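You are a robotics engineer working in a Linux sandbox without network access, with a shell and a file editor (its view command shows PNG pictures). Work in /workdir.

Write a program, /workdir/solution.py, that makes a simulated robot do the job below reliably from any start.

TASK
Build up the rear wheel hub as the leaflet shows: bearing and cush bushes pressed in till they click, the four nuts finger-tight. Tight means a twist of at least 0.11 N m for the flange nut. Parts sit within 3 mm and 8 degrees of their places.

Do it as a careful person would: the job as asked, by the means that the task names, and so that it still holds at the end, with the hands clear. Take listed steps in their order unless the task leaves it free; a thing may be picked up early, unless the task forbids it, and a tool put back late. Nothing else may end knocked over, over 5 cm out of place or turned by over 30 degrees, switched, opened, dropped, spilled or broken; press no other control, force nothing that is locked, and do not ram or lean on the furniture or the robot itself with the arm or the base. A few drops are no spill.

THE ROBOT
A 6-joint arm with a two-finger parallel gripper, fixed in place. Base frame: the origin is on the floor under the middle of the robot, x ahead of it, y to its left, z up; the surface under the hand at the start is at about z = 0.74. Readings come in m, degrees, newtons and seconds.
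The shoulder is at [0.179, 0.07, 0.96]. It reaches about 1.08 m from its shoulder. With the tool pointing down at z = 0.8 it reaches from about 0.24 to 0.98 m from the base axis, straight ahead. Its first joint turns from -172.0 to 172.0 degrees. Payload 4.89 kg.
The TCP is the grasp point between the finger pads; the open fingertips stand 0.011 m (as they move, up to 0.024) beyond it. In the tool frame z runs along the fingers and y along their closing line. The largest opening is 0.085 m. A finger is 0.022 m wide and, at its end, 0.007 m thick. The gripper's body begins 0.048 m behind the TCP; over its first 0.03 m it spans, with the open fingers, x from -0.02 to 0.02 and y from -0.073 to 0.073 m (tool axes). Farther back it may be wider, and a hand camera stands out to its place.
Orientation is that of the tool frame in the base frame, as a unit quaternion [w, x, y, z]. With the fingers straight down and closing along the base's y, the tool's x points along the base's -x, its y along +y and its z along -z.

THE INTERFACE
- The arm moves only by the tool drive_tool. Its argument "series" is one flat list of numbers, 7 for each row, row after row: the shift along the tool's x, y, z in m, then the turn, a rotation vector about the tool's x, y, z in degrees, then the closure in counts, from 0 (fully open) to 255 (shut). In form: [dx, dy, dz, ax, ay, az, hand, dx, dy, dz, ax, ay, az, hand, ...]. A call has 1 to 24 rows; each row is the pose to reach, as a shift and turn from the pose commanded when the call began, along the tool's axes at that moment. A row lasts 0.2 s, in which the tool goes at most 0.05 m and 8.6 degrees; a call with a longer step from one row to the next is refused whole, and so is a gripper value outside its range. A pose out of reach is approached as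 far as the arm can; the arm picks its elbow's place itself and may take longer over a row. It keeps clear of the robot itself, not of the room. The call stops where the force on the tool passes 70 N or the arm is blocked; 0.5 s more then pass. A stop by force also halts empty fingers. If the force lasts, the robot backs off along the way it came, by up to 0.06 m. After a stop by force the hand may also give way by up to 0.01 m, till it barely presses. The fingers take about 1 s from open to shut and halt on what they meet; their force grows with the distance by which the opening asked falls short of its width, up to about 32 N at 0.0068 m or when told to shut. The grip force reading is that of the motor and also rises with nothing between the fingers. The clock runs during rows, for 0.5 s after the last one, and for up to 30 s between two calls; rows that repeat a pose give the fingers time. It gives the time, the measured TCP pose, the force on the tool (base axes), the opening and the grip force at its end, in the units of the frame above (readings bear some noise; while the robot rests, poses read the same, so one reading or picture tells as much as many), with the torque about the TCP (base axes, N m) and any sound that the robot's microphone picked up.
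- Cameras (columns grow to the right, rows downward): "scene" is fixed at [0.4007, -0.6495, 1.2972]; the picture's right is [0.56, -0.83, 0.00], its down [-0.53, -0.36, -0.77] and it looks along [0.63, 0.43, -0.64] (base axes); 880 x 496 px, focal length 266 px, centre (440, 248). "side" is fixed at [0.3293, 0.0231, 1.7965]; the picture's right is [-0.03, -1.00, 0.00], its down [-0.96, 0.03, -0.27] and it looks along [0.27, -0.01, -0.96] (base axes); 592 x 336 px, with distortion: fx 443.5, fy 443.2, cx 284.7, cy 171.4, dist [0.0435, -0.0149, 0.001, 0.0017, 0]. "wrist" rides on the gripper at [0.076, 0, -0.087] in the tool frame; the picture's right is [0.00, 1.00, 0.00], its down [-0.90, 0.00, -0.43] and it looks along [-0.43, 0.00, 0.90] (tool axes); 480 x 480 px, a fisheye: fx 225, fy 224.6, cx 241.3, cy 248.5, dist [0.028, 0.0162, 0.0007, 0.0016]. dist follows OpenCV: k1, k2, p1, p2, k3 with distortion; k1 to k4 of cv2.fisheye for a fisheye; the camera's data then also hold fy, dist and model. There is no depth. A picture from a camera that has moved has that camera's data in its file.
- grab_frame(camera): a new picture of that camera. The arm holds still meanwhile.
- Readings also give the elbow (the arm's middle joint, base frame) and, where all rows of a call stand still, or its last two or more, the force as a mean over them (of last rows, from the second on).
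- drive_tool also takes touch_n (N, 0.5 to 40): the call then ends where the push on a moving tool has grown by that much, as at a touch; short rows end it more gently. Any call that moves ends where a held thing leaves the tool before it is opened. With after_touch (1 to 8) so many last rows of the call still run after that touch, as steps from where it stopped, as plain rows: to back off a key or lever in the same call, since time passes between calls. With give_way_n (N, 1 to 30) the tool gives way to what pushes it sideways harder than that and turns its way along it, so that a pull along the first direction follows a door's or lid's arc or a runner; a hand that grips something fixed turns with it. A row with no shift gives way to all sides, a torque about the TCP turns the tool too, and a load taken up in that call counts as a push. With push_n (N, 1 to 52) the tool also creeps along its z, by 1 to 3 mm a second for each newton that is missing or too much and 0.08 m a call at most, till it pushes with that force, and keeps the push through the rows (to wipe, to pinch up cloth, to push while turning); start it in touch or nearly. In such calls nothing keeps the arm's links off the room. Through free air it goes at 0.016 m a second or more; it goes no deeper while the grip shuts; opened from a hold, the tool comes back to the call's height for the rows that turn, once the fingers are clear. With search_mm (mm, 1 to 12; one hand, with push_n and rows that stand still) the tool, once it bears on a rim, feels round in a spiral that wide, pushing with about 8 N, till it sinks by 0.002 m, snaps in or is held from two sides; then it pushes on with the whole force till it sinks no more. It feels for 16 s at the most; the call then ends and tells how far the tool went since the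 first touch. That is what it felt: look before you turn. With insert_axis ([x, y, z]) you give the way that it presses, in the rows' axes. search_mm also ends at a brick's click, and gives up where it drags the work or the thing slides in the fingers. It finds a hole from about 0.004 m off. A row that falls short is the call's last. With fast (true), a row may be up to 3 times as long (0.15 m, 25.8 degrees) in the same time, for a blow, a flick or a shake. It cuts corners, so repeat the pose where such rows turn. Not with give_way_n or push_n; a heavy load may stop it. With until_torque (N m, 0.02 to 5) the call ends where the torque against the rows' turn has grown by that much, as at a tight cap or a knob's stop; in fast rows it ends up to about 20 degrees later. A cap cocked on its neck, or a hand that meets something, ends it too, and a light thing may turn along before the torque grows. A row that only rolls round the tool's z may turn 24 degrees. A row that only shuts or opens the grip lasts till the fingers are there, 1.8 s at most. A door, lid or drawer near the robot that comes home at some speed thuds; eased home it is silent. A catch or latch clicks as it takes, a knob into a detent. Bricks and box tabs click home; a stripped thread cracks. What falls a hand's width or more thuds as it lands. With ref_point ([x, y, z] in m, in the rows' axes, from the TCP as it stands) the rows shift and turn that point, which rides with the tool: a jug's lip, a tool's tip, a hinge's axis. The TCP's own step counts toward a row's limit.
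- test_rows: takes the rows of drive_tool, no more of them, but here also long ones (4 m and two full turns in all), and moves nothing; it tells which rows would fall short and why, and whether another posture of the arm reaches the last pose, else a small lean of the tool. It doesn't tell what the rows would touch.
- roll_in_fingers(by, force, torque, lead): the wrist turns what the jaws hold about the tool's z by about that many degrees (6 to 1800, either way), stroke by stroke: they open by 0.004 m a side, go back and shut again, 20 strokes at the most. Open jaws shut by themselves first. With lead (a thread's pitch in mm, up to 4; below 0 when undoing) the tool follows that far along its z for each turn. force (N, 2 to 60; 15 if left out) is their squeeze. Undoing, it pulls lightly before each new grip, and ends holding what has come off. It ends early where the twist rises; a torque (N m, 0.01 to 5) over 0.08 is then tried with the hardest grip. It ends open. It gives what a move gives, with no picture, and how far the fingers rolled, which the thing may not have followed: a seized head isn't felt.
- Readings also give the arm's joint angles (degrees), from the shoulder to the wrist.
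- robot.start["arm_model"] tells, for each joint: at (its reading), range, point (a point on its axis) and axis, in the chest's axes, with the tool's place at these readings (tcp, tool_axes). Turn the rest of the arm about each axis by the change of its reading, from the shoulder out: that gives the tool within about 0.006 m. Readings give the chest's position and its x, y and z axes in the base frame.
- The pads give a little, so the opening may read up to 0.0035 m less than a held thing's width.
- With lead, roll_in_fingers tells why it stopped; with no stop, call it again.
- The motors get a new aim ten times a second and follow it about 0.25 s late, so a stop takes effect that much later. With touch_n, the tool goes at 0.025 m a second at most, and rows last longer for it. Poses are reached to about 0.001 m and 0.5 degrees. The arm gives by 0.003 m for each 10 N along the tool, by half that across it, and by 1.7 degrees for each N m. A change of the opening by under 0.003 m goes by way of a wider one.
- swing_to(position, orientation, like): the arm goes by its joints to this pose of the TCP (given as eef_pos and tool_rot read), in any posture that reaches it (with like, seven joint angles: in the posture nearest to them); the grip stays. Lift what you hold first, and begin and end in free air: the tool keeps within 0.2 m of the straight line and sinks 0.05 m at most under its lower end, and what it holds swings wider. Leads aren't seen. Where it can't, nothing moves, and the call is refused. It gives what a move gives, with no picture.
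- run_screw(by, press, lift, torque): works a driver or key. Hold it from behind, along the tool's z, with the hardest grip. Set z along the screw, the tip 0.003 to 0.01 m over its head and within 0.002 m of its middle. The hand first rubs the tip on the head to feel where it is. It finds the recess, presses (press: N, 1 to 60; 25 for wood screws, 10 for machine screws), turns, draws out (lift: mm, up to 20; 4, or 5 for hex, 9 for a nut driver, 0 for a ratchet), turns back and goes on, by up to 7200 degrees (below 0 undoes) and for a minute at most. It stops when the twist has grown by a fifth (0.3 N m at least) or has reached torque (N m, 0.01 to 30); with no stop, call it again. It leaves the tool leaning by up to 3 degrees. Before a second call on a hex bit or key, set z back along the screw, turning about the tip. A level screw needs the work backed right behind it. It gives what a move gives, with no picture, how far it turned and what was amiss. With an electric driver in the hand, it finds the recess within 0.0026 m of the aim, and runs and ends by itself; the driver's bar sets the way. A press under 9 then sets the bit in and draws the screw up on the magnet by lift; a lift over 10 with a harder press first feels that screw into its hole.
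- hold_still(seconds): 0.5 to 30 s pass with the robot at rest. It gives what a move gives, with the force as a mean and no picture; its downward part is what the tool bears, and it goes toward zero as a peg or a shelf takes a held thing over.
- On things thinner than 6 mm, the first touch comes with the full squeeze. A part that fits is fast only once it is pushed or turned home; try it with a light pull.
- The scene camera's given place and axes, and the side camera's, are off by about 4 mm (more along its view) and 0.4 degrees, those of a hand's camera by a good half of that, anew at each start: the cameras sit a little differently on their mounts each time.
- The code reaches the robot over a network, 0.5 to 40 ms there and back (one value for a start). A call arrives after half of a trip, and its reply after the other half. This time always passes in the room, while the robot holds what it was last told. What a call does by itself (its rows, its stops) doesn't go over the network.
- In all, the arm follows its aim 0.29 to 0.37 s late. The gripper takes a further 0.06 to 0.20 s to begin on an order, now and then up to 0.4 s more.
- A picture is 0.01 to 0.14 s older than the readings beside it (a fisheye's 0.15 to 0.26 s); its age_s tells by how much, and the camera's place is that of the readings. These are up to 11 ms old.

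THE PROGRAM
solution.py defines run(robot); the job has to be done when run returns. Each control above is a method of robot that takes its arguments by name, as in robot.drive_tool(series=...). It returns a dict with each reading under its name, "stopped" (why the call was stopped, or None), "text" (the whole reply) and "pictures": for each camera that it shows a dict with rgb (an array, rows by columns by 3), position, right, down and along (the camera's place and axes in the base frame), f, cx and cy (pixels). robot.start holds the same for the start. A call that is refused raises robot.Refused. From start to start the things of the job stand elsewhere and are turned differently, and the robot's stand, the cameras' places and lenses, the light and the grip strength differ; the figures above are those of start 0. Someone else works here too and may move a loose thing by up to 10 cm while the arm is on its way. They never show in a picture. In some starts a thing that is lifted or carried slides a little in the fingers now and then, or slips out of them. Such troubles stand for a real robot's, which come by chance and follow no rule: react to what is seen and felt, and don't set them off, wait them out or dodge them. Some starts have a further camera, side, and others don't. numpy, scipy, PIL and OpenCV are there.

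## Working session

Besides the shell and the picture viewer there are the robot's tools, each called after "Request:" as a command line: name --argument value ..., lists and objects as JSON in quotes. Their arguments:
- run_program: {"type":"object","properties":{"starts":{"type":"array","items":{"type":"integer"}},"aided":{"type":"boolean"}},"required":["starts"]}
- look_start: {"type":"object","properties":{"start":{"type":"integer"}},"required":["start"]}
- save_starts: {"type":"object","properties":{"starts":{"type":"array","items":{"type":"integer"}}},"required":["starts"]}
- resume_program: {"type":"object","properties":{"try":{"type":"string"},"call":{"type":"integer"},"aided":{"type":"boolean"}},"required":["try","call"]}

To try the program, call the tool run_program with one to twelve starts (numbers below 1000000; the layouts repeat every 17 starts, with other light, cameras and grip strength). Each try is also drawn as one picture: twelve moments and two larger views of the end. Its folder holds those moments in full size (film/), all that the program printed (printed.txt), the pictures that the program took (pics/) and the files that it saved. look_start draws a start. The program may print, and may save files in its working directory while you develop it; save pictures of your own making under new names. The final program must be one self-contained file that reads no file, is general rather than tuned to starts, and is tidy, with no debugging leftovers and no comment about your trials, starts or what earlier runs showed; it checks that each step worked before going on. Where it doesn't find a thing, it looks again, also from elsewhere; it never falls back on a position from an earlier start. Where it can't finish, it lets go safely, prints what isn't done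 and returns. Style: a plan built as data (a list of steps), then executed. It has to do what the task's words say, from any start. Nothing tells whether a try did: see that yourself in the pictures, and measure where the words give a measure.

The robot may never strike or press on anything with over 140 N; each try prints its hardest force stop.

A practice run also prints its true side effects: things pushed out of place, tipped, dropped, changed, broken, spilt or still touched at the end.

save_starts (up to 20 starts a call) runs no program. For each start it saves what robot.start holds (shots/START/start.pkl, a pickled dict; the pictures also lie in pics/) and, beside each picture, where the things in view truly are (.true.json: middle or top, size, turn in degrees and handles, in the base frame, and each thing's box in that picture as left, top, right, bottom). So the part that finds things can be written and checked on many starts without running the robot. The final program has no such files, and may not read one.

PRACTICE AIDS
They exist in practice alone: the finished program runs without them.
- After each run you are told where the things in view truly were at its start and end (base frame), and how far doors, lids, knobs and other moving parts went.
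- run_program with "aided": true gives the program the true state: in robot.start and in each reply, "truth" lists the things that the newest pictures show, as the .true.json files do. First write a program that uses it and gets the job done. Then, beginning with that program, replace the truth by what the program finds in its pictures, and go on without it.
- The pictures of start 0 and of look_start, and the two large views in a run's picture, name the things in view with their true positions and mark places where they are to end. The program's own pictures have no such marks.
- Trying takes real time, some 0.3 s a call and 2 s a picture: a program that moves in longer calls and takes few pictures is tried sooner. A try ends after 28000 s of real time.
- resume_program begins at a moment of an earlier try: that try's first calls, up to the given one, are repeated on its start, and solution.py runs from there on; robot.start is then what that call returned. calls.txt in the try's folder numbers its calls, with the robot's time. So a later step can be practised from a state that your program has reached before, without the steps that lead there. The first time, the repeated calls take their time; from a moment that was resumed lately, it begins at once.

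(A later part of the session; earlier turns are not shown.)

```bash
cd /workdir; python3 - <<'E'
import pickle,numpy as np,cv2
ims=[];sd=[];wr=[]
for s in range(17):
    d=pickle.load(open(f'shots/{s}/start.pkl','rb'))
    P=d['pictures']
    print(s,d['eef_pos'],d['tool_rot'],d['joint angles'],d['chest position'],np.round(d['chest axes'][0],2))
    for k,p in P.items():
        print('    ',k,p['position'],p['along'],p['f'],p['cx'],p['cy'],p['rgb'].shape,p.get('dist'))
    print('    ',d['arm_model']['point'][:2], d['arm_model']['range'])
E
```

```text
0 [0.3624, -0.2474, 1.021] [0.0, 0.0, 1.0, 0.0] [-59.3, -15.0, 0.0, 120.9, 105.9, 90.0, -59.3] [-0.0001, -0.0, 0.9601] [1. 0. 0.]
     scene [ 0.4007 -0.6495  1.2972] [ 0.6343  0.4301 -0.6424] 265.9 440.0 248.0 (496, 880, 3) None
     wrist [ 0.2864 -0.2475  1.108 ] [ 4.298e-01 -2.000e-04 -9.029e-01] 225.0 241.3 248.5 (480, 480, 3) [0.028  0.0162 0.0007 0.0016]
     side [0.3293 0.0231 1.7965] [ 0.2738 -0.0078 -0.9618] 443.5 284.7 171.4 (336, 592, 3) [ 0.0435 -0.0149  0.001   0.0017  0.    ]
     [[0.06, 0.0, 0.0], [0.1787, 0.0704, 0.0]] [[-170.0, 170.0], [-95.0, 112.0], [0.0, 0.0], [2.0, 164.0], [-66.0, 273.0], [-170.0, 170.0], [-175.0, 175.0]]
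1 [0.3414, -0.4679, 1.0794] [0.0, 0.0, 1.0, 0.0] [-73.2, 5.7, 0.0, 93.3, 99.0, 90.0, -73.2] [0.0, 0.0, 0.9599] [1. 0. 0.]
     scene [0.3995 0.6489 1.4576] [-0.3815 -0.8752 -0.2974] 325.4 440.0 248.0 (496, 880, 3) None
     wrist [ 0.2657 -0.4677  1.1666] [ 4.308e-01 -3.000e-04 -9.024e-01] 225.0 241.3 248.5 (480, 480, 3) [0.028  0.0162 0.0007 0.0016]
     side [ 0.6417 -0.6129  1.798 ] [-0.2031  0.1652 -0.9651] 451.6 284.7 171.4 (336, 592, 3) [ 0.0435 -0.0149  0.001   0.0017  0.    ]
     [[0.06, 0.0, 0.0], [0.1921, 0.0399, 0.0]] [[-170.0, 170.0], [-95.0, 112.0], [0.0, 0.0], [2.0, 164.0], [-66.0, 273.0], [-170.0, 170.0], [-175.0, 175.0]]
2 [0.5078, -0.2385, 1.0263] [0.0, 0.0, 1.0, -0.001] [-43.3, 2.0, 0.0, 105.3, 107.3, 90.1, -43.3] [-0.0, 0.0, 0.9601] [ 1. -0.  0.]
     scene [0.4003 0.6493 1.457 ] [ 0.2472 -0.5701 -0.7835] 313.4 440.0 248.0 (496, 880, 3) None
     wrist [ 0.4321 -0.2384  1.1135] [ 0.4301 -0.0014 -0.9028] 225.0 241.3 248.5 (480, 480, 3) [0.028  0.0162 0.0007 0.0016]
     side [ 0.5898 -0.1114  1.7724] [ 0.1827  0.0496 -0.9819] 399.5 284.7 171.4 (336, 592, 3) [ 0.0435 -0.0149  0.001   0.0017  0.    ]
     [[0.06, 0.0, 0.0], [0.1546, 0.1004, 0.0]] [[-170.0, 170.0], [-95.0, 112.0], [0.0, 0.0], [2.0, 164.0], [-66.0, 273.0], [-170.0, 170.0], [-175.0, 175.0]]
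3 [0.3165, -0.4912, 1.1083] [0.0, 0.0, 1.0, 0.0] [-76.4, 6.3, 0.0, 88.4, 94.7, 90.0, -76.4] [-0.0001, 0.0, 0.9599] [1. 0. 0.]
     scene [ 0.4001 -0.6496  1.2968] [ 0.0158  0.2973 -0.9547] 265.9 440.0 248.0 (496, 880, 3) None
     wrist [ 0.241  -0.4912  1.1953] [ 0.4306  0.     -0.9026] 225.0 241.3 248.5 (480, 480, 3) [0.028  0.0162 0.0007 0.0016]
     side [ 0.4379 -0.2835  1.8787] [ 0.0549 -0.0958 -0.9939] 376.4 284.7 171.4 (336, 592, 3) [ 0.0435 -0.0149  0.001   0.0017  0.    ]
     [[0.06, 0.0, 0.0], [0.1941, 0.0324, 0.0]] [[-170.0, 170.0], [-95.0, 112.0], [0.0, 0.0], [2.0, 164.0], [-66.0, 273.0], [-170.0, 170.0], [-175.0, 175.0]]
4 [0.5385, -0.2261, 1.1221] [0.0, 0.0, 1.0, -0.001] [-39.9, 2.8, 0.0, 90.2, 93.0, 90.0, -40.0] [-0.0001, -0.0001, 0.9599] [1. 0. 0.]
     scene [ 0.0506 -0.5003  1.457 ] [ 0.4839 -0.2295 -0.8445] 285.3 440.0 248.0 (496, 880, 3) None
     wrist [ 0.4626 -0.2262  1.2093] [ 4.306e-01 -2.000e-04 -9.025e-01] 225.0 241.3 248.5 (480, 480, 3) [0.028  0.0162 0.0007 0.0016]
     side [-0.3478 -0.7451  1.6546] [ 0.6472  0.2127 -0.732 ] 369.6 284.7 171.4 (336, 592, 3) [ 0.0435 -0.0149  0.001   0.0017  0.    ]
     [[0.06, 0.0, 0.0], [0.1486, 0.1058, 0.0]] [[-170.0, 170.0], [-95.0, 112.0], [0.0, 0.0], [2.0, 164.0], [-66.0, 273.0], [-170.0, 170.0], [-175.0, 175.0]]
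5 [0.3006, -0.451, 1.0408] [0.0, 0.0, 1.0, 0.0] [-77.1, 2.0, 0.0, 103.1, 105.1, 90.0, -77.1] [0.0, 0.0, 0.96] [1. 0. 0.]
     scene [ 0.3998 -0.6495  1.2969] [-0.1423  0.4019 -0.9046] 318.0 440.0 248.0 (496, 880, 3) None
     wrist [ 0.2247 -0.4506  1.1278] [ 4.294e-01 -4.000e-04 -9.031e-01] 225.0 241.3 248.5 (480, 480, 3) [0.028  0.0162 0.0007 0.0016]
     side [ 0.4735 -0.0926  1.7611] [ 0.07   -0.3066 -0.9493] 392.0 284.7 171.4 (336, 592, 3) [ 0.0435 -0.0149  0.001   0.0017  0.    ]
     [[0.06, 0.0, 0.0], [0.1945, 0.0307, 0.0]] [[-170.0, 170.0], [-95.0, 112.0], [0.0, 0.0], [2.0, 164.0], [-66.0, 273.0], [-170.0, 170.0], [-175.0, 175.0]]
6 [0.04, -0.6116, 1.0337] [0.0, 0.001, 1.0, 0.0] [-104.5, 15.9, 0.0, 87.9, 103.8, 90.0, -104.5] [-0.0001, -0.0, 0.96] [1. 0. 0.]
     scene [ 0.2203 -0.5001  1.4568] [ 0.2207 -0.0206 -0.9751] 265.9 440.0 248.0 (496, 880, 3) None
     wrist [-0.0358 -0.611   1.1209] [ 4.305e-01 -6.000e-04 -9.025e-01] 225.0 241.3 248.5 (480, 480, 3) [0.028  0.0162 0.0007 0.0016]
     side [ 0.3185 -0.1578  1.8016] [ 0.0319 -0.3253 -0.9451] 451.6 284.7 171.4 (336, 592, 3) [ 0.0435 -0.0149  0.001   0.0017  0.    ]
     [[0.06, 0.0, 0.0], [0.1936, -0.0346, 0.0]] [[-170.0, 170.0], [-95.0, 112.0], [0.0, 0.0], [2.0, 164.0], [-66.0, 273.0], [-170.0, 170.0], [-175.0, 175.0]]
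7 [0.3754, -0.383, 1.0747] [0.0, -0.001, 1.0, 0.0] [-66.2, -1.1, 0.0, 101.2, 100.1, 90.0, -66.3] [-0.0002, 0.0001, 0.9599] [1. 0. 0.]
     scene [ 0.0508 -0.6502  1.2971] [ 0.6491 -0.1622 -0.7432] 265.9 440.0 248.0 (496, 880, 3) None
     wrist [ 0.2996 -0.3832  1.1618] [ 4.300e-01 -2.000e-04 -9.028e-01] 225.0 241.3 248.5 (480, 480, 3) [0.028  0.0162 0.0007 0.0016]
     side [ 0.0313 -0.5444  1.7978] [ 0.4085 -0.0515 -0.9113] 363.0 284.7 171.4 (336, 592, 3) [ 0.0435 -0.0149  0.001   0.0017  0.    ]
     [[0.06, 0.0, 0.0], [0.1863, 0.0556, 0.0]] [[-170.0, 170.0], [-95.0, 112.0], [0.0, 0.0], [2.0, 164.0], [-66.0, 273.0], [-170.0, 170.0], [-175.0, 175.0]]
8 [0.1983, -0.5586, 1.0962] [0.0, 0.0, 1.0, 0.0] [-89.6, 9.4, 0.0, 86.6, 96.0, 90.0, -89.6] [0.0, -0.0, 0.96] [1. 0. 0.]
     scene [ 0.2201 -0.65    1.4567] [ 0.1167 -0.0059 -0.9931] 371.1 440.0 248.0 (496, 880, 3) None
     wrist [ 0.1226 -0.5586  1.1833] [ 4.305e-01  2.000e-04 -9.026e-01] 225.0 241.3 248.5 (480, 480, 3) [0.028  0.0162 0.0007 0.0016]
     side [ 0.341  -0.2602  1.7535] [ 0.1371 -0.3542 -0.9251] 451.6 284.7 171.4 (336, 592, 3) [ 0.0435 -0.0149  0.001   0.0017  0.    ]
     [[0.06, 0.0, 0.0], [0.198, 0.001, 0.0]] [[-170.0, 170.0], [-95.0, 112.0], [0.0, 0.0], [2.0, 164.0], [-66.0, 273.0], [-170.0, 170.0], [-175.0, 175.0]]
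9 [0.4267, -0.3137, 1.1208] [0.0, 0.0, 1.0, 0.0] [-56.7, -3.8, 0.0, 96.9, 93.1, 90.0, -56.7] [-0.0, 0.0001, 0.96] [1. 0. 0.]
     scene [0.2207 0.4992 1.4573] [ 0.5049 -0.6894 -0.5194] 360.2 440.0 248.0 (496, 880, 3) None
     wrist [ 0.35   -0.3139  1.2078] [ 0.4307  0.0015 -0.9025] 225.0 241.3 248.5 (480, 480, 3) [0.028  0.0162 0.0007 0.0016]
     side [0.3722 0.1296 1.7484] [ 0.1579 -0.2745 -0.9485] 451.6 284.7 171.4 (336, 592, 3) [ 0.0435 -0.0149  0.001   0.0017  0.    ]
     [[0.06, 0.0, 0.0], [0.1753, 0.0758, 0.0]] [[-170.0, 170.0], [-95.0, 112.0], [0.0, 0.0], [2.0, 164.0], [-66.0, 273.0], [-170.0, 170.0], [-175.0, 175.0]]
10 [-0.1079, -0.7683, 1.0547] [0.0, 0.0, 1.0, 0.0] [-112.1, 41.8, 0.0, 45.3, 87.1, 90.0, -112.1] [0.0, 0.0, 0.96] [1. 0. 0.]
     scene [ 0.05   -0.6503  1.4568] [-0.0066 -0.2646 -0.9643] 314.2 440.0 248.0 (496, 880, 3) None
     wrist [-0.1839 -0.7684  1.1418] [ 4.310e-01 -1.000e-04 -9.024e-01] 225.0 241.3 248.5 (480, 480, 3) [0.028  0.0162 0.0007 0.0016]
     side [ 0.1904 -0.5062  1.8642] [ 0.0769 -0.1668 -0.983 ] 451.6 284.7 171.4 (336, 592, 3) [ 0.0435 -0.0149  0.001   0.0017  0.    ]
     [[0.06, 0.0, 0.0], [0.1878, -0.052, 0.0]] [[-170.0, 170.0], [-95.0, 112.0], [0.0, 0.0], [2.0, 164.0], [-66.0, 273.0], [-170.0, 170.0], [-175.0, 175.0]]
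11 [0.4584, -0.0119, 1.0234] [0.0, -0.001, 1.0, 0.0] [-21.4, -13.9, 0.0, 119.7, 105.9, 90.0, -21.4] [-0.0002, -0.0001, 0.9601] [1. 0. 0.]
     scene [0.4002 0.6493 1.457 ] [ 0.1182 -0.5413 -0.8325] 354.3 440.0 248.0 (496, 880, 3) None
     wrist [ 0.3828 -0.0122  1.1105] [ 0.4305 -0.0013 -0.9026] 225.0 241.3 248.5 (480, 480, 3) [0.028  0.0162 0.0007 0.0016]
     side [ 0.8696 -0.348   1.6378] [-0.1984  0.6265 -0.7537] 437.9 284.7 171.4 (336, 592, 3) [ 0.0435 -0.0149  0.001   0.0017  0.    ]
     [[0.06, 0.0, 0.0], [0.1103, 0.1285, 0.0]] [[-170.0, 170.0], [-95.0, 112.0], [0.0, 0.0], [2.0, 164.0], [-66.0, 273.0], [-170.0, 170.0], [-175.0, 175.0]]
12 [0.5905, 0.1143, 1.0227] [0.0, 0.001, 1.0, 0.0] [-2.1, 7.0, 0.0, 100.3, 107.3, 90.0, -2.0] [0.0001, 0.0001, 0.96] [ 1. -0.  0.]
     scene [ 0.4001 -0.649   1.2974] [ 0.0319  0.8679 -0.4957] 407.2 440.0 248.0 (496, 880, 3) None
     wrist [0.5151 0.1147 1.1099] [ 0.4291 -0.0023 -0.9032] 225.0 241.3 248.5 (480, 480, 3) [0.028  0.0162 0.0007 0.0016]
     side [0.5549 0.0284 1.8163] [ 0.2288 -0.0247 -0.9732] 451.6 284.7 171.4 (336, 592, 3) [ 0.0435 -0.0149  0.001   0.0017  0.    ]
     [[0.06, 0.0, 0.0], [0.065, 0.1379, 0.0]] [[-170.0, 170.0], [-95.0, 112.0], [0.0, 0.0], [2.0, 164.0], [-66.0, 273.0], [-170.0, 170.0], [-175.0, 175.0]]
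13 [0.5157, -0.0405, 1.0269] [0.0, -0.001, 1.0, 0.0] [-22.1, -5.1, 0.0, 112.1, 107.0, 90.0, -22.2] [-0.0, 0.0002, 0.96] [1. 0. 0.]
     scene [ 0.2206 -0.5001  1.4569] [ 0.4482 -0.1029 -0.888 ] 265.9 440.0 248.0 (496, 880, 3) None
     wrist [ 0.4399 -0.0407  1.1142] [ 0.4305 -0.0016 -0.9025] 225.0 241.3 248.5 (480, 480, 3) [0.028  0.0162 0.0007 0.0016]
     side [ 0.3486 -0.3306  1.8071] [ 0.168  -0.1981 -0.9657] 402.0 284.7 171.4 (336, 592, 3) [ 0.0435 -0.0149  0.001   0.0017  0.    ]
     [[0.06, 0.0, 0.0], [0.1119, 0.1279, 0.0]] [[-170.0, 170.0], [-95.0, 112.0], [0.0, 0.0], [2.0, 164.0], [-66.0, 273.0], [-170.0, 170.0], [-175.0, 175.0]]
14 [0.5219, -0.2538, 1.0594] [0.0, 0.0, 1.0, 0.0] [-43.5, 3.6, 0.0, 98.6, 102.1, 90.0, -43.5] [-0.0, 0.0001, 0.9601] [1. 0. 0.]
     scene [ 0.0501 -0.6493  1.457 ] [ 0.1422  0.5094 -0.8487] 339.9 440.0 248.0 (496, 880, 3) None
     wrist [ 0.4463 -0.254   1.1469] [ 4.306e-01 -1.000e-04 -9.026e-01] 225.0 241.3 248.5 (480, 480, 3) [0.028  0.0162 0.0007 0.0016]
     side [ 0.0228 -0.371   2.1584] [ 2.511e-01 -5.000e-04 -9.680e-01] 442.5 284.7 171.4 (336, 592, 3) [ 0.0435 -0.0149  0.001   0.0017  0.    ]
     [[0.06, 0.0, 0.0], [0.155, 0.1001, 0.0]] [[-170.0, 170.0], [-95.0, 112.0], [0.0, 0.0], [2.0, 164.0], [-66.0, 273.0], [-170.0, 170.0], [-175.0, 175.0]]
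15 [0.0547, -0.6074, 1.0933] [0.0, 0.0, 1.0, 0.0] [-103.3, 13.9, 0.0, 81.6, 95.5, 90.0, -103.3] [-0.0001, 0.0002, 0.9599] [1. 0. 0.]
     scene [ 0.2199 -0.6496  1.4568] [-0.0358  0.2859 -0.9576] 332.5 440.0 248.0 (496, 880, 3) None
     wrist [-0.021  -0.6074  1.1804] [ 0.4318 -0.0018 -0.902 ] 225.0 241.3 248.5 (480, 480, 3) [0.028  0.0162 0.0007 0.0016]
     side [ 0.3287 -0.1812  1.8124] [ 0.1068 -0.3735 -0.9215] 451.6 284.7 171.4 (336, 592, 3) [ 0.0435 -0.0149  0.001   0.0017  0.    ]
     [[0.06, 0.0, 0.0], [0.1943, -0.0316, 0.0]] [[-170.0, 170.0], [-95.0, 112.0], [0.0, 0.0], [2.0, 164.0], [-66.0, 273.0], [-170.0, 170.0], [-175.0, 175.0]]
16 [0.4691, 0.3725, 1.055] [0.0, 0.0, 1.0, 0.0] [28.3, 7.3, 0.0, 95.1, 102.4, 90.0, 28.3] [0.0, -0.0, 0.9601] [1. 0. 0.]
     scene [0.4001 0.6494 1.297 ] [ 0.0521 -0.5003 -0.8643] 299.8 440.0 248.0 (496, 880, 3) None
     wrist [0.3934 0.3726 1.1422] [ 4.295e-01  2.000e-04 -9.030e-01] 225.0 241.3 248.5 (480, 480, 3) [0.028  0.0162 0.0007 0.0016]
     side [0.5246 0.4636 2.1415] [-0.0365 -0.0801 -0.9961] 451.6 284.7 171.4 (336, 592, 3) [ 0.0435 -0.0149  0.001   0.0017  0.    ]
     [[0.06, 0.0, 0.0], [-0.0054, 0.1215, 0.0]] [[-170.0, 170.0], [-95.0, 112.0], [0.0, 0.0], [2.0, 164.0], [-66.0, 273.0], [-170.0, 170.0], [-175.0, 175.0]]
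```

Request:
look_start --start 16

```text
clock: 0.0
eef_pos: [0.4691, 0.3725, 1.055]
tool_rot: [0.0, 0.0, 1.0, 0.0]
contact_force: [-0.3, -0.3, -0.3]
torque: [-0.01, 0.02, 0.02]
opening: 0.0853
grasp_force: 0.1
joint angles: [28.3, 7.3, 0.0, 95.1, 102.4, 90.0, 28.3]
elbow: [0.104, 0.0337, 1.3823]
chest position: [0.0, -0.0, 0.9601]
chest axes: [[1.0, 0.0002, 0.0], [-0.0002, 1.0, 0.0], [0.0, 0.0, 1.0]]
pictures: runs/002_start16/pics/000_scene.png, runs/002_start16/pics/000_wrist.png, runs/002_start16/pics/000_side.png
```

View /workdir/runs/002_start16/pics/000_scene.png

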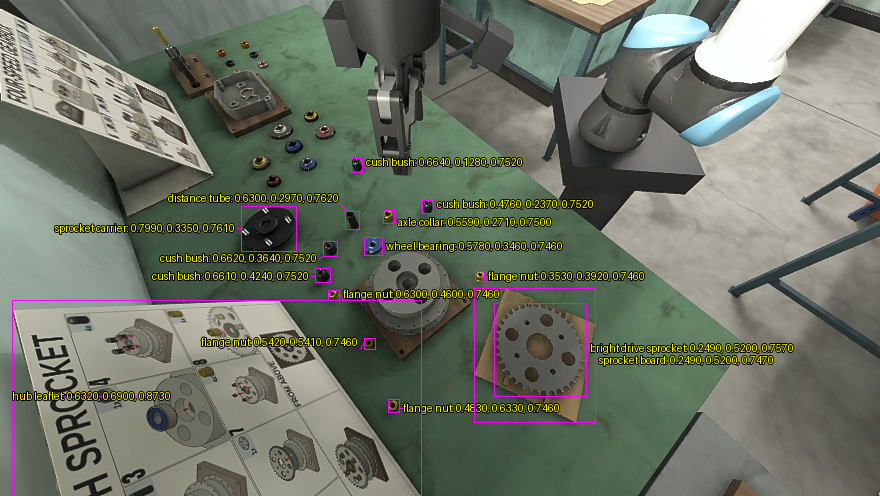

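View /workdir/runs/002_start16/pics/000_side.png

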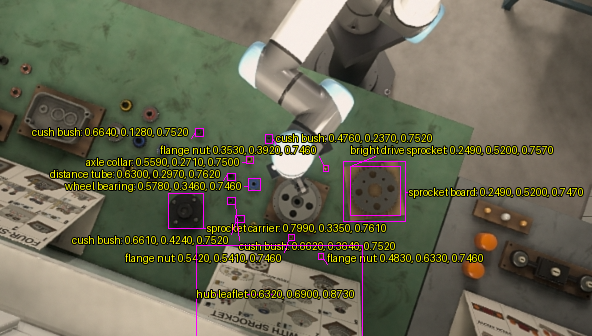

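```bash
cd /workdir; mkdir -p v; python3 - <<'E'
import pickle,numpy as np,cv2
for cam,cols,sc in (('side',3,1),('scene',2,1),('wrist',4,1)):
    ims=[]
    for s in range(17):
        d=pickle.load(open(f'shots/{s}/start.pkl','rb'))
        im=d['pictures'][cam]['rgb'][:,:,::-1].copy()
        cv2.putText(im,str(s),(5,25),0,0.9,(0,0,255),2)
        ims.append(im)
    per=cols*3
    for k in range(0,17,per):
        g=ims[k:k+per]
        while len(g)%cols: g.append(np.zeros_like(g[0]))
        cv2.imwrite(f'v/{cam}_{k//per}.png',np.vstack([np.hstack(g[i:i+cols]) for i in range(0,len(g),cols)]))
E
ls v
```

```text
scene_0.png
scene_1.png
scene_2.png
side_0.png
side_1.png
wrist_0.png
wrist_1.png
```

View /workdir/v/side_0.png

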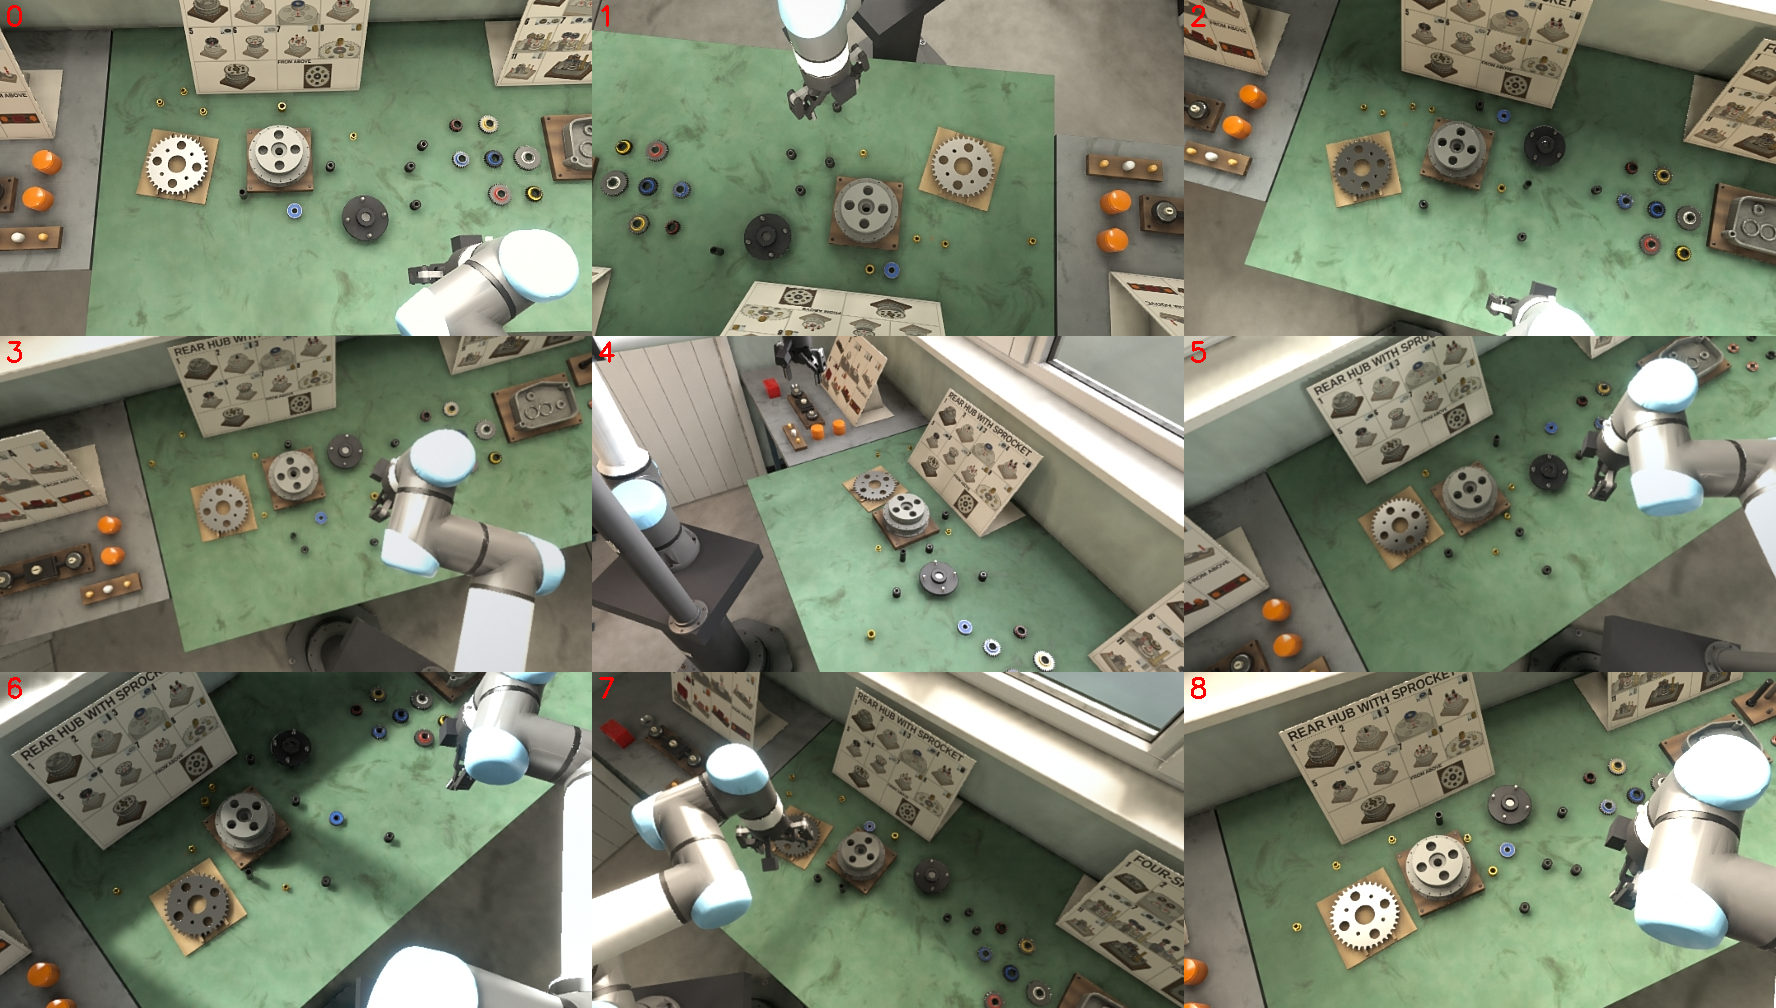

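View /workdir/v/scene_0.png

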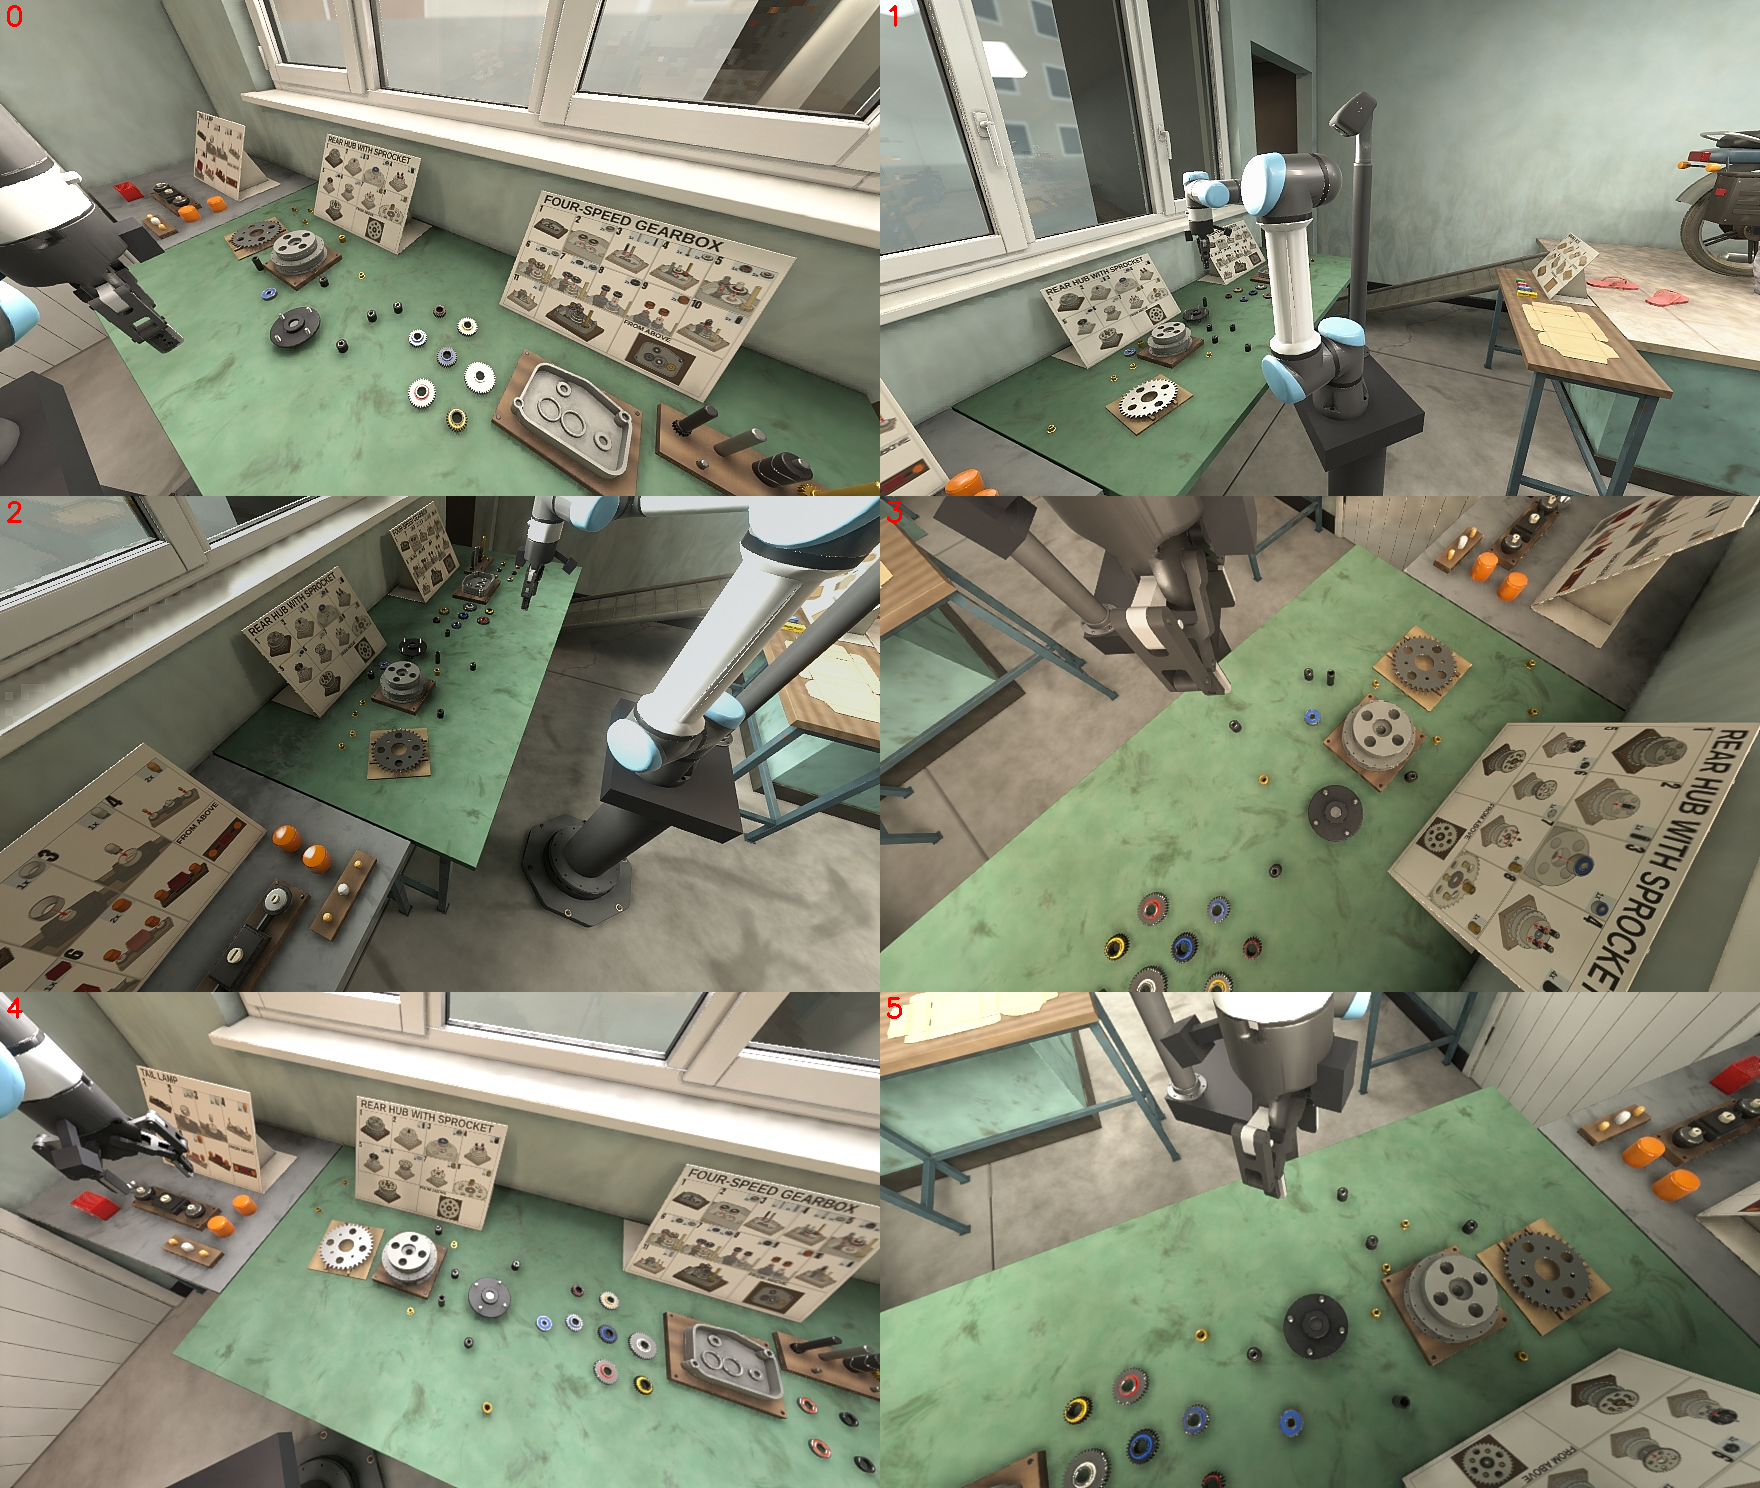

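View /workdir/v/wrist_0.png

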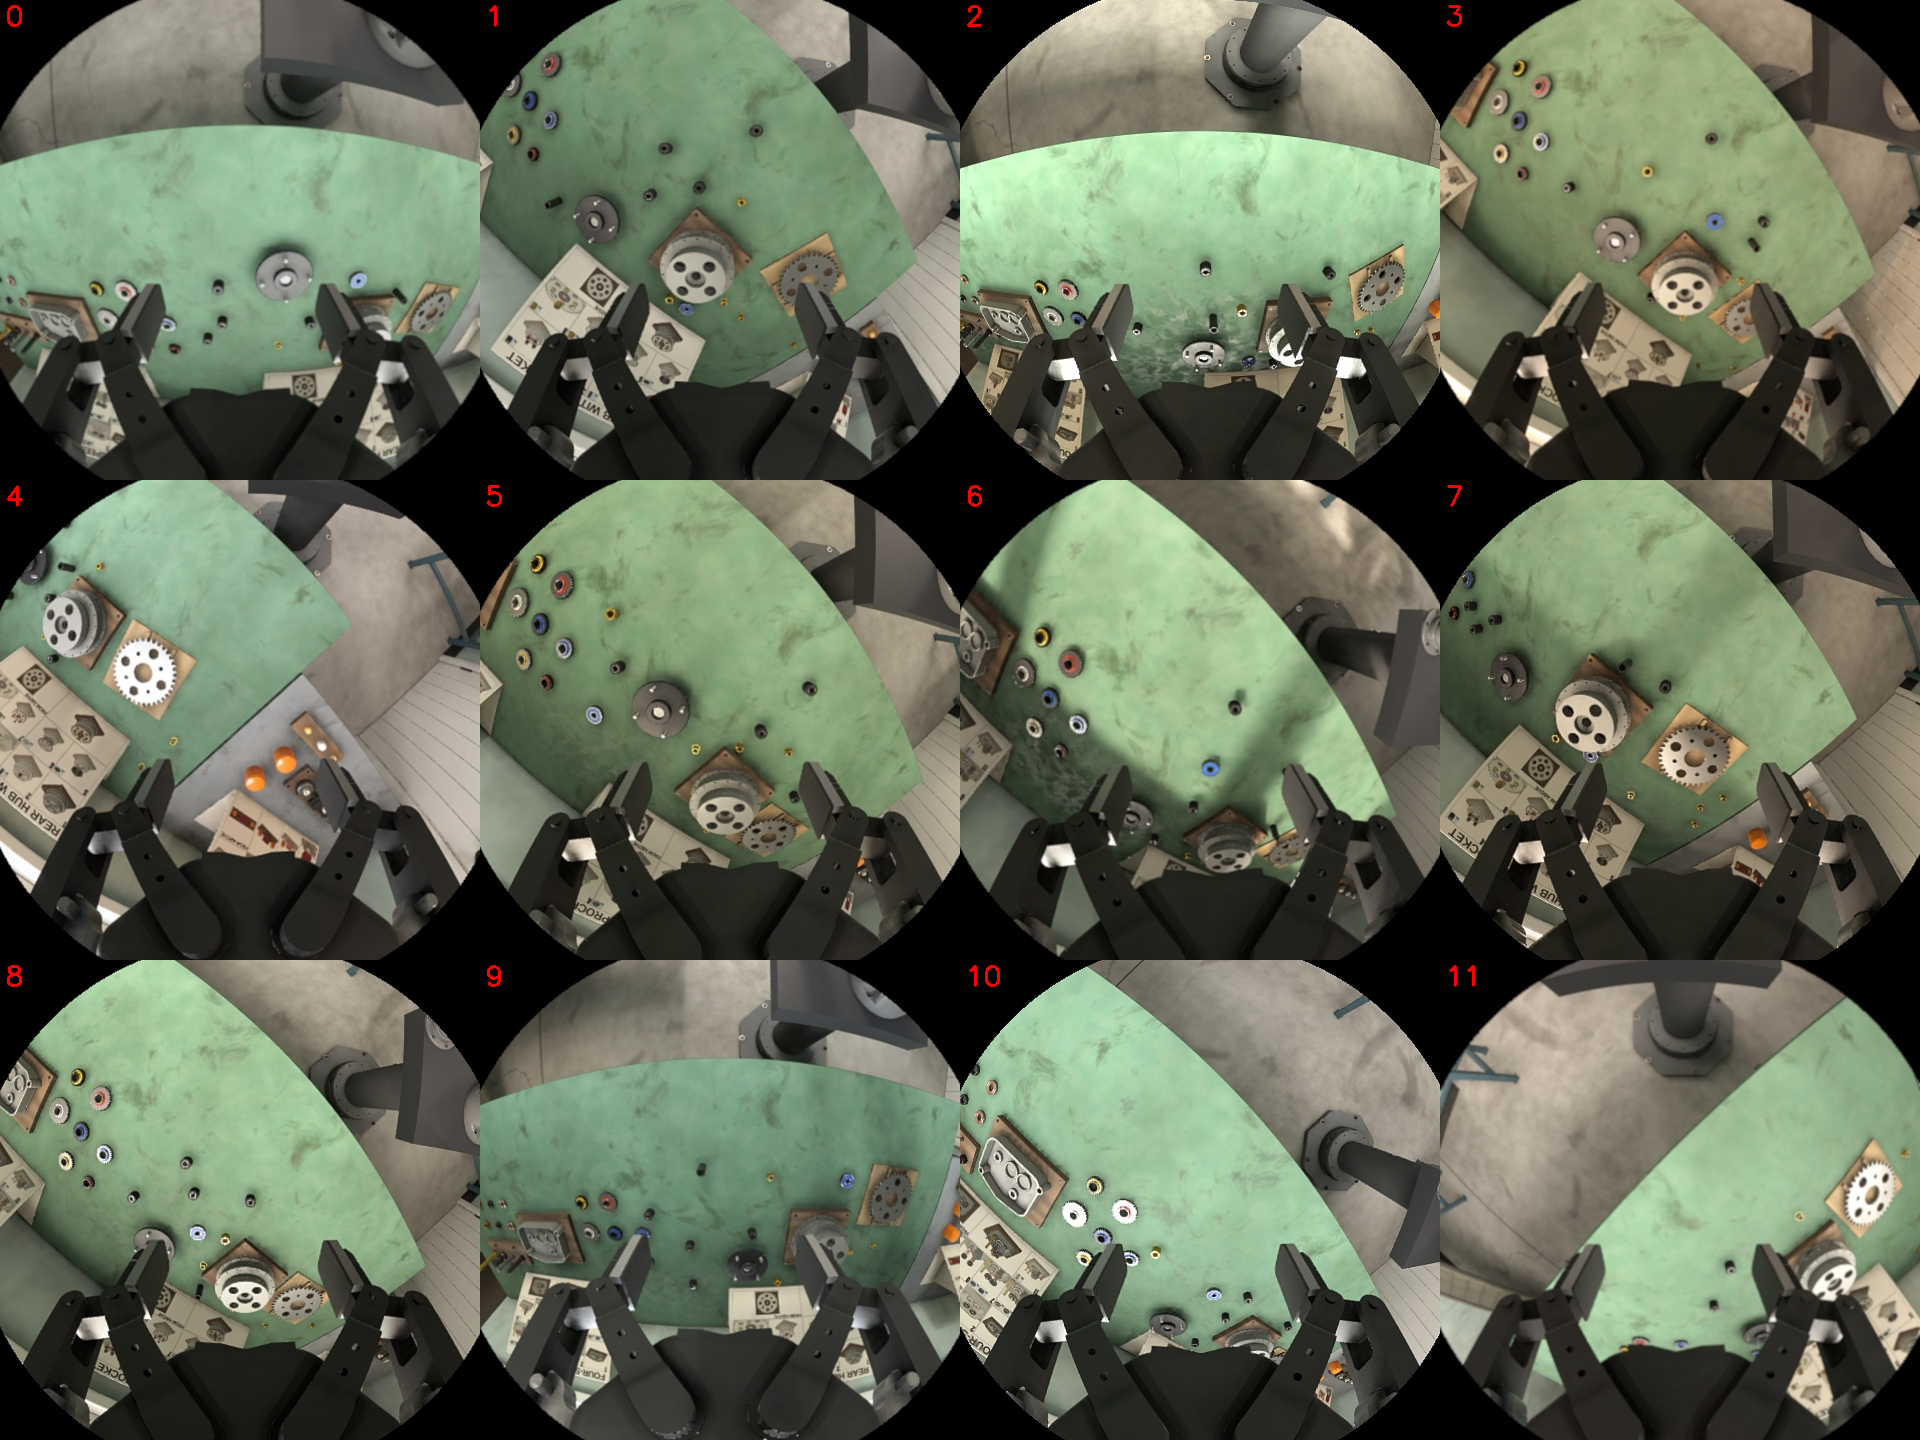

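```bash
mkdir -p /workdir/dev; cd /workdir; cat > dev/base.py <<'E'
import math
import numpy as np
import cv2
from scipy.spatial.transform import Rotation as Rot

def quat_to_mat(q):
    return Rot.from_quat([q[1], q[2], q[3], q[0]]).as_matrix()

def down(yaw):
    """tool pointing down; yaw = heading of the direction from the camera to the TCP"""
    c, s = math.cos(math.radians(yaw)), math.sin(math.radians(yaw))
    return np.array([[-c, -s, 0], [-s, c, 0], [0, 0, -1.0]])

class Arm:
    def __init__(self, robot):
        self.robot = robot
        self.last = robot.start
        self.p = np.array(self.last['eef_pos'], float)
        self.R = quat_to_mat(self.last['tool_rot'])
        self.hand = 0
    def meas(self):
        return np.array(self.last['eef_pos'], float), quat_to_mat(self.last['tool_rot'])
    def go(self, p=None, R=None, hand=None, step=0.04, turn=8.0, hold=0, **kw):
        p = self.p if p is None else np.array(p, float)
        R = self.R if R is None else R
        if hand is not None: self.hand = hand
        while True:
            d = self.R.T @ (p - self.p)
            rv = np.degrees(Rot.from_matrix(self.R.T @ R).as_rotvec())
            n = max(1, math.ceil(np.linalg.norm(d) / step), math.ceil(np.linalg.norm(rv) / turn))
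            m = min(n, 24 - hold)
            rows = []
            for i in range(1, m + 1):
                rows += list(d * i / n) + list(rv * i / n) + [self.hand]
            rows += rows[-7:] * hold
            self.last = self.robot.drive_tool(series=[float(x) for x in rows], **kw)
            if self.last['stopped']:
                print('STOP', self.last['stopped'])
                self.p, self.R = self.meas()
                return self.last
            self.p = self.p + self.R @ d * m / n
            self.R = self.R @ Rot.from_rotvec(np.radians(rv) * m / n).as_matrix()
            if m == n:
                return self.last
    def look(self, cam='wrist'):
        return self.robot.grab_frame(camera=cam)['pictures'][cam]
E
cat dev/base.py > solution.py; cat >> solution.py <<'E'

def run(robot):
    a = Arm(robot)
    print(robot.start.keys())
    r = a.go([0.62, 0.04, 1.02], down(0))
    print(r['text']); print(r.keys(), r['pictures'].keys())
    print(r.get('truth'))
    # look at leaflet
    for (x,y,z,tilt) in [(0.78,0.04,1.0,25),(0.84,0.13,0.97,30),(0.84,0.04,0.97,30),(0.84,-0.07,0.97,30),(0.82,-0.07,0.90,30),(0.82,0.04,0.90,30),(0.82,0.13,0.90,30)]:
        R = Rot.from_euler('y', -tilt, degrees=True).as_matrix() @ down(0)
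        r=a.go([x,y,z],R)
        print(r['eef_pos'], r['stopped'])
        f=robot.grab_frame(camera='wrist')
    print(f['text'], f.keys())
    print(f.get('truth'))
E
```

```text
(no output)
```

Request:
run_program --starts '[0]' --aided true

```text
start 0: the program ran to its end; ended at 12 s after 15 calls; force stops 0; side effects: none; picture: runs/003_start0/film.png
truly, at the start (base frame, m): distance tube middle [0.573, 0.119, 0.762], turned 179.0 degrees; sprocket carrier middle [0.508, -0.167, 0.761], turned 142.0 degrees; bright drive sprocket middle [0.653, 0.28, 0.757], turned -101.0 degrees; axle collar middle [0.8, 0.02, 0.75], turned -29.0 degrees; wheel bearing middle [0.532, -0.003, 0.746], turned 23.0 degrees; cush bush middle [0.632, -0.287, 0.752], turned 141.0 degrees; cush bush middle [0.639, -0.094, 0.752], turned -60.0 degrees; cush bush middle [0.538, -0.29, 0.752], turned 73.0 degrees; cush bush middle [0.687, -0.324, 0.752], turned 177.0 degrees; flange nut middle [0.796, 0.222, 0.746], turned 138.0 degrees; flange nut middle [0.824, 0.332, 0.746], turned 76.0 degrees; flange nut middle [0.854, 0.273, 0.746], turned -118.0 degrees; flange nut middle [0.719, -0.157, 0.746], turned -147.0 degrees; red-ringed bright gear middle [0.56, -0.495, 0.748], turned -90.0 degrees; blue-ringed bright gear middle [0.65, -0.415, 0.748], turned -90.0 degrees
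truly, at the end (base frame, m): distance tube middle [0.573, 0.119, 0.762], turned 179.0 degrees; sprocket carrier middle [0.508, -0.167, 0.761], turned 142.0 degrees; bright drive sprocket middle [0.653, 0.28, 0.757], turned -101.0 degrees; axle collar middle [0.8, 0.02, 0.75], turned -29.0 degrees; wheel bearing middle [0.532, -0.003, 0.746], turned 23.0 degrees; cush bush middle [0.632, -0.287, 0.752], turned 141.0 degrees; cush bush middle [0.639, -0.094, 0.752], turned -60.0 degrees; cush bush middle [0.538, -0.29, 0.752], turned 73.0 degrees; cush bush middle [0.687, -0.324, 0.752], turned 177.0 degrees; flange nut middle [0.796, 0.222, 0.746], turned 138.0 degrees; flange nut middle [0.824, 0.332, 0.746], turned 76.0 degrees; flange nut middle [0.854, 0.273, 0.746], turned -118.0 degrees; flange nut middle [0.719, -0.157, 0.746], turned -147.0 degrees; hub leaflet middle [0.941, 0.03, 0.873], turned -90.0 degrees; sprocket board middle [0.653, 0.28, 0.747], turned -101.0 degrees
42, 0.193, 0.265], 'yaw': -90.0, 'tilt': 0, 'foot_top_z': [0.74, 1.005]}]
[0.7804, 0.0412, 1.0003] None
[0.8406, 0.1297, 0.9691] None
[0.841, 0.0397, 0.9705] None
[0.8398, -0.0701, 0.9695] None
[0.8204, -0.0714, 0.8996] None
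[0.8188, 0.0404, 0.8993] None
[0.8182, 0.129, 0.8996] None
taken dict_keys(['stopped', 'text', 'taken', 'truth', 'pictures'])
[{'name': 'distance tube', 'centre': [0.573, 0.119, 0.762], 'size': [0.018, 0.018, 0.045], 'yaw': 179.0, 'tilt': 0, 'foot_top_z': [0.74, 0.785]}, {'name': 'sprocket carrier', 'centre': [0.508, -0.167, 0.761], 'size': [0.108, 0.108, 0.042], 'yaw': 142.0, 'tilt': 0, 'foot_top_z': [0.74, 0.782]}, {'name': 'bright drive sprocket', 'centre': [0.653, 0.28, 0.757], 'size': [0.146, 0.146, 0.006], 'yaw': -101.0, 'tilt': 0, 'foot_top_z': [0.754, 0.76]}, {'name': 'axle collar', 'centre': [0.8, 0.02, 0.75], 'size': [0.02, 0.02, 0.02], 'yaw': -29.0, 'tilt': 0, 'foot_top_z': [0.74, 0.76]}, {'name': 'wheel bearing', 'centre': [0.532, -0.003, 0.746], 'size': [0.037, 0.037, 0.012], 'yaw': 23.0, 'tilt': 0, 'foot_top_z': [0.74, 0.752]}, {'name': 'cush bush', 'centre': [0.632, -0.287, 0.752], 'size': [0.022, 0.022, 0.024], 'yaw': 141.0, 'tilt': 0, 'foot_top_z': [0.74, 0.764]}, {'name': 'cush bush', 'centre': [0.639, -0.094, 0.752], 'size': [0.022, 0.022, 0.024], 'yaw': -60.0, 'tilt': 0, 'foot_top_z': [0.74, 0.764]}, {'name': 'cush bush', 'centre': [0.538, -0.29, 0.752], 'size': [0.022, 0.022, 0.024], 'yaw': 73.0, 'tilt': 0, 'foot_top_z': [0.74, 0.764]}, {'name': 'cush bush', 'centre': [0.687, -0.324, 0.752], 'size': [0.022, 0.022, 0.024], 'yaw': 177.0, 'tilt': 0, 'foot_top_z': [0.74, 0.764]}, {'name': 'flange nut', 'centre': [0.796, 0.222, 0.746], 'size': [0.018, 0.018, 0.012], 'yaw': 138.0, 'tilt': 0, 'foot_top_z': [0.74, 0.752]}, {'name': 'flange nut', 'centre': [0.824, 0.332, 0.746], 'size': [0.018, 0.018, 0.012], 'yaw': 76.0, 'tilt': 0, 'foot_top_z': [0.74, 0.752]}, {'name': 'flange nut', 'centre': [0.854, 0.273, 0.746], 'size': [0.018, 0.018, 0.012], 'yaw': -118.0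, 'tilt': 0, 'foot_top_z': [0.74, 0.752]}, {'name': 'flange nut', 'centre': [0.719, -0.157, 0.746], 'size': [0.018, 0.018, 0.012], 'yaw': -147.0, 'tilt': 0, 'foot_top_z': [0.74, 0.752]}, {'name': 'hub leaflet', 'centre': [0.941, 0.03, 0.873], 'size': [0.42, 0.193, 0.265], 'yaw': -90.0, 'tilt': 0, 'foot_top_z': [0.74, 1.005]}, {'name': 'sprocket board', 'centre': [0.653, 0.28, 0.747], 'size': [0.17, 0.17, 0.014], 'yaw': -101.0, 'tilt': 0, 'foot_top_z': [0.74, 0.754]}]
```

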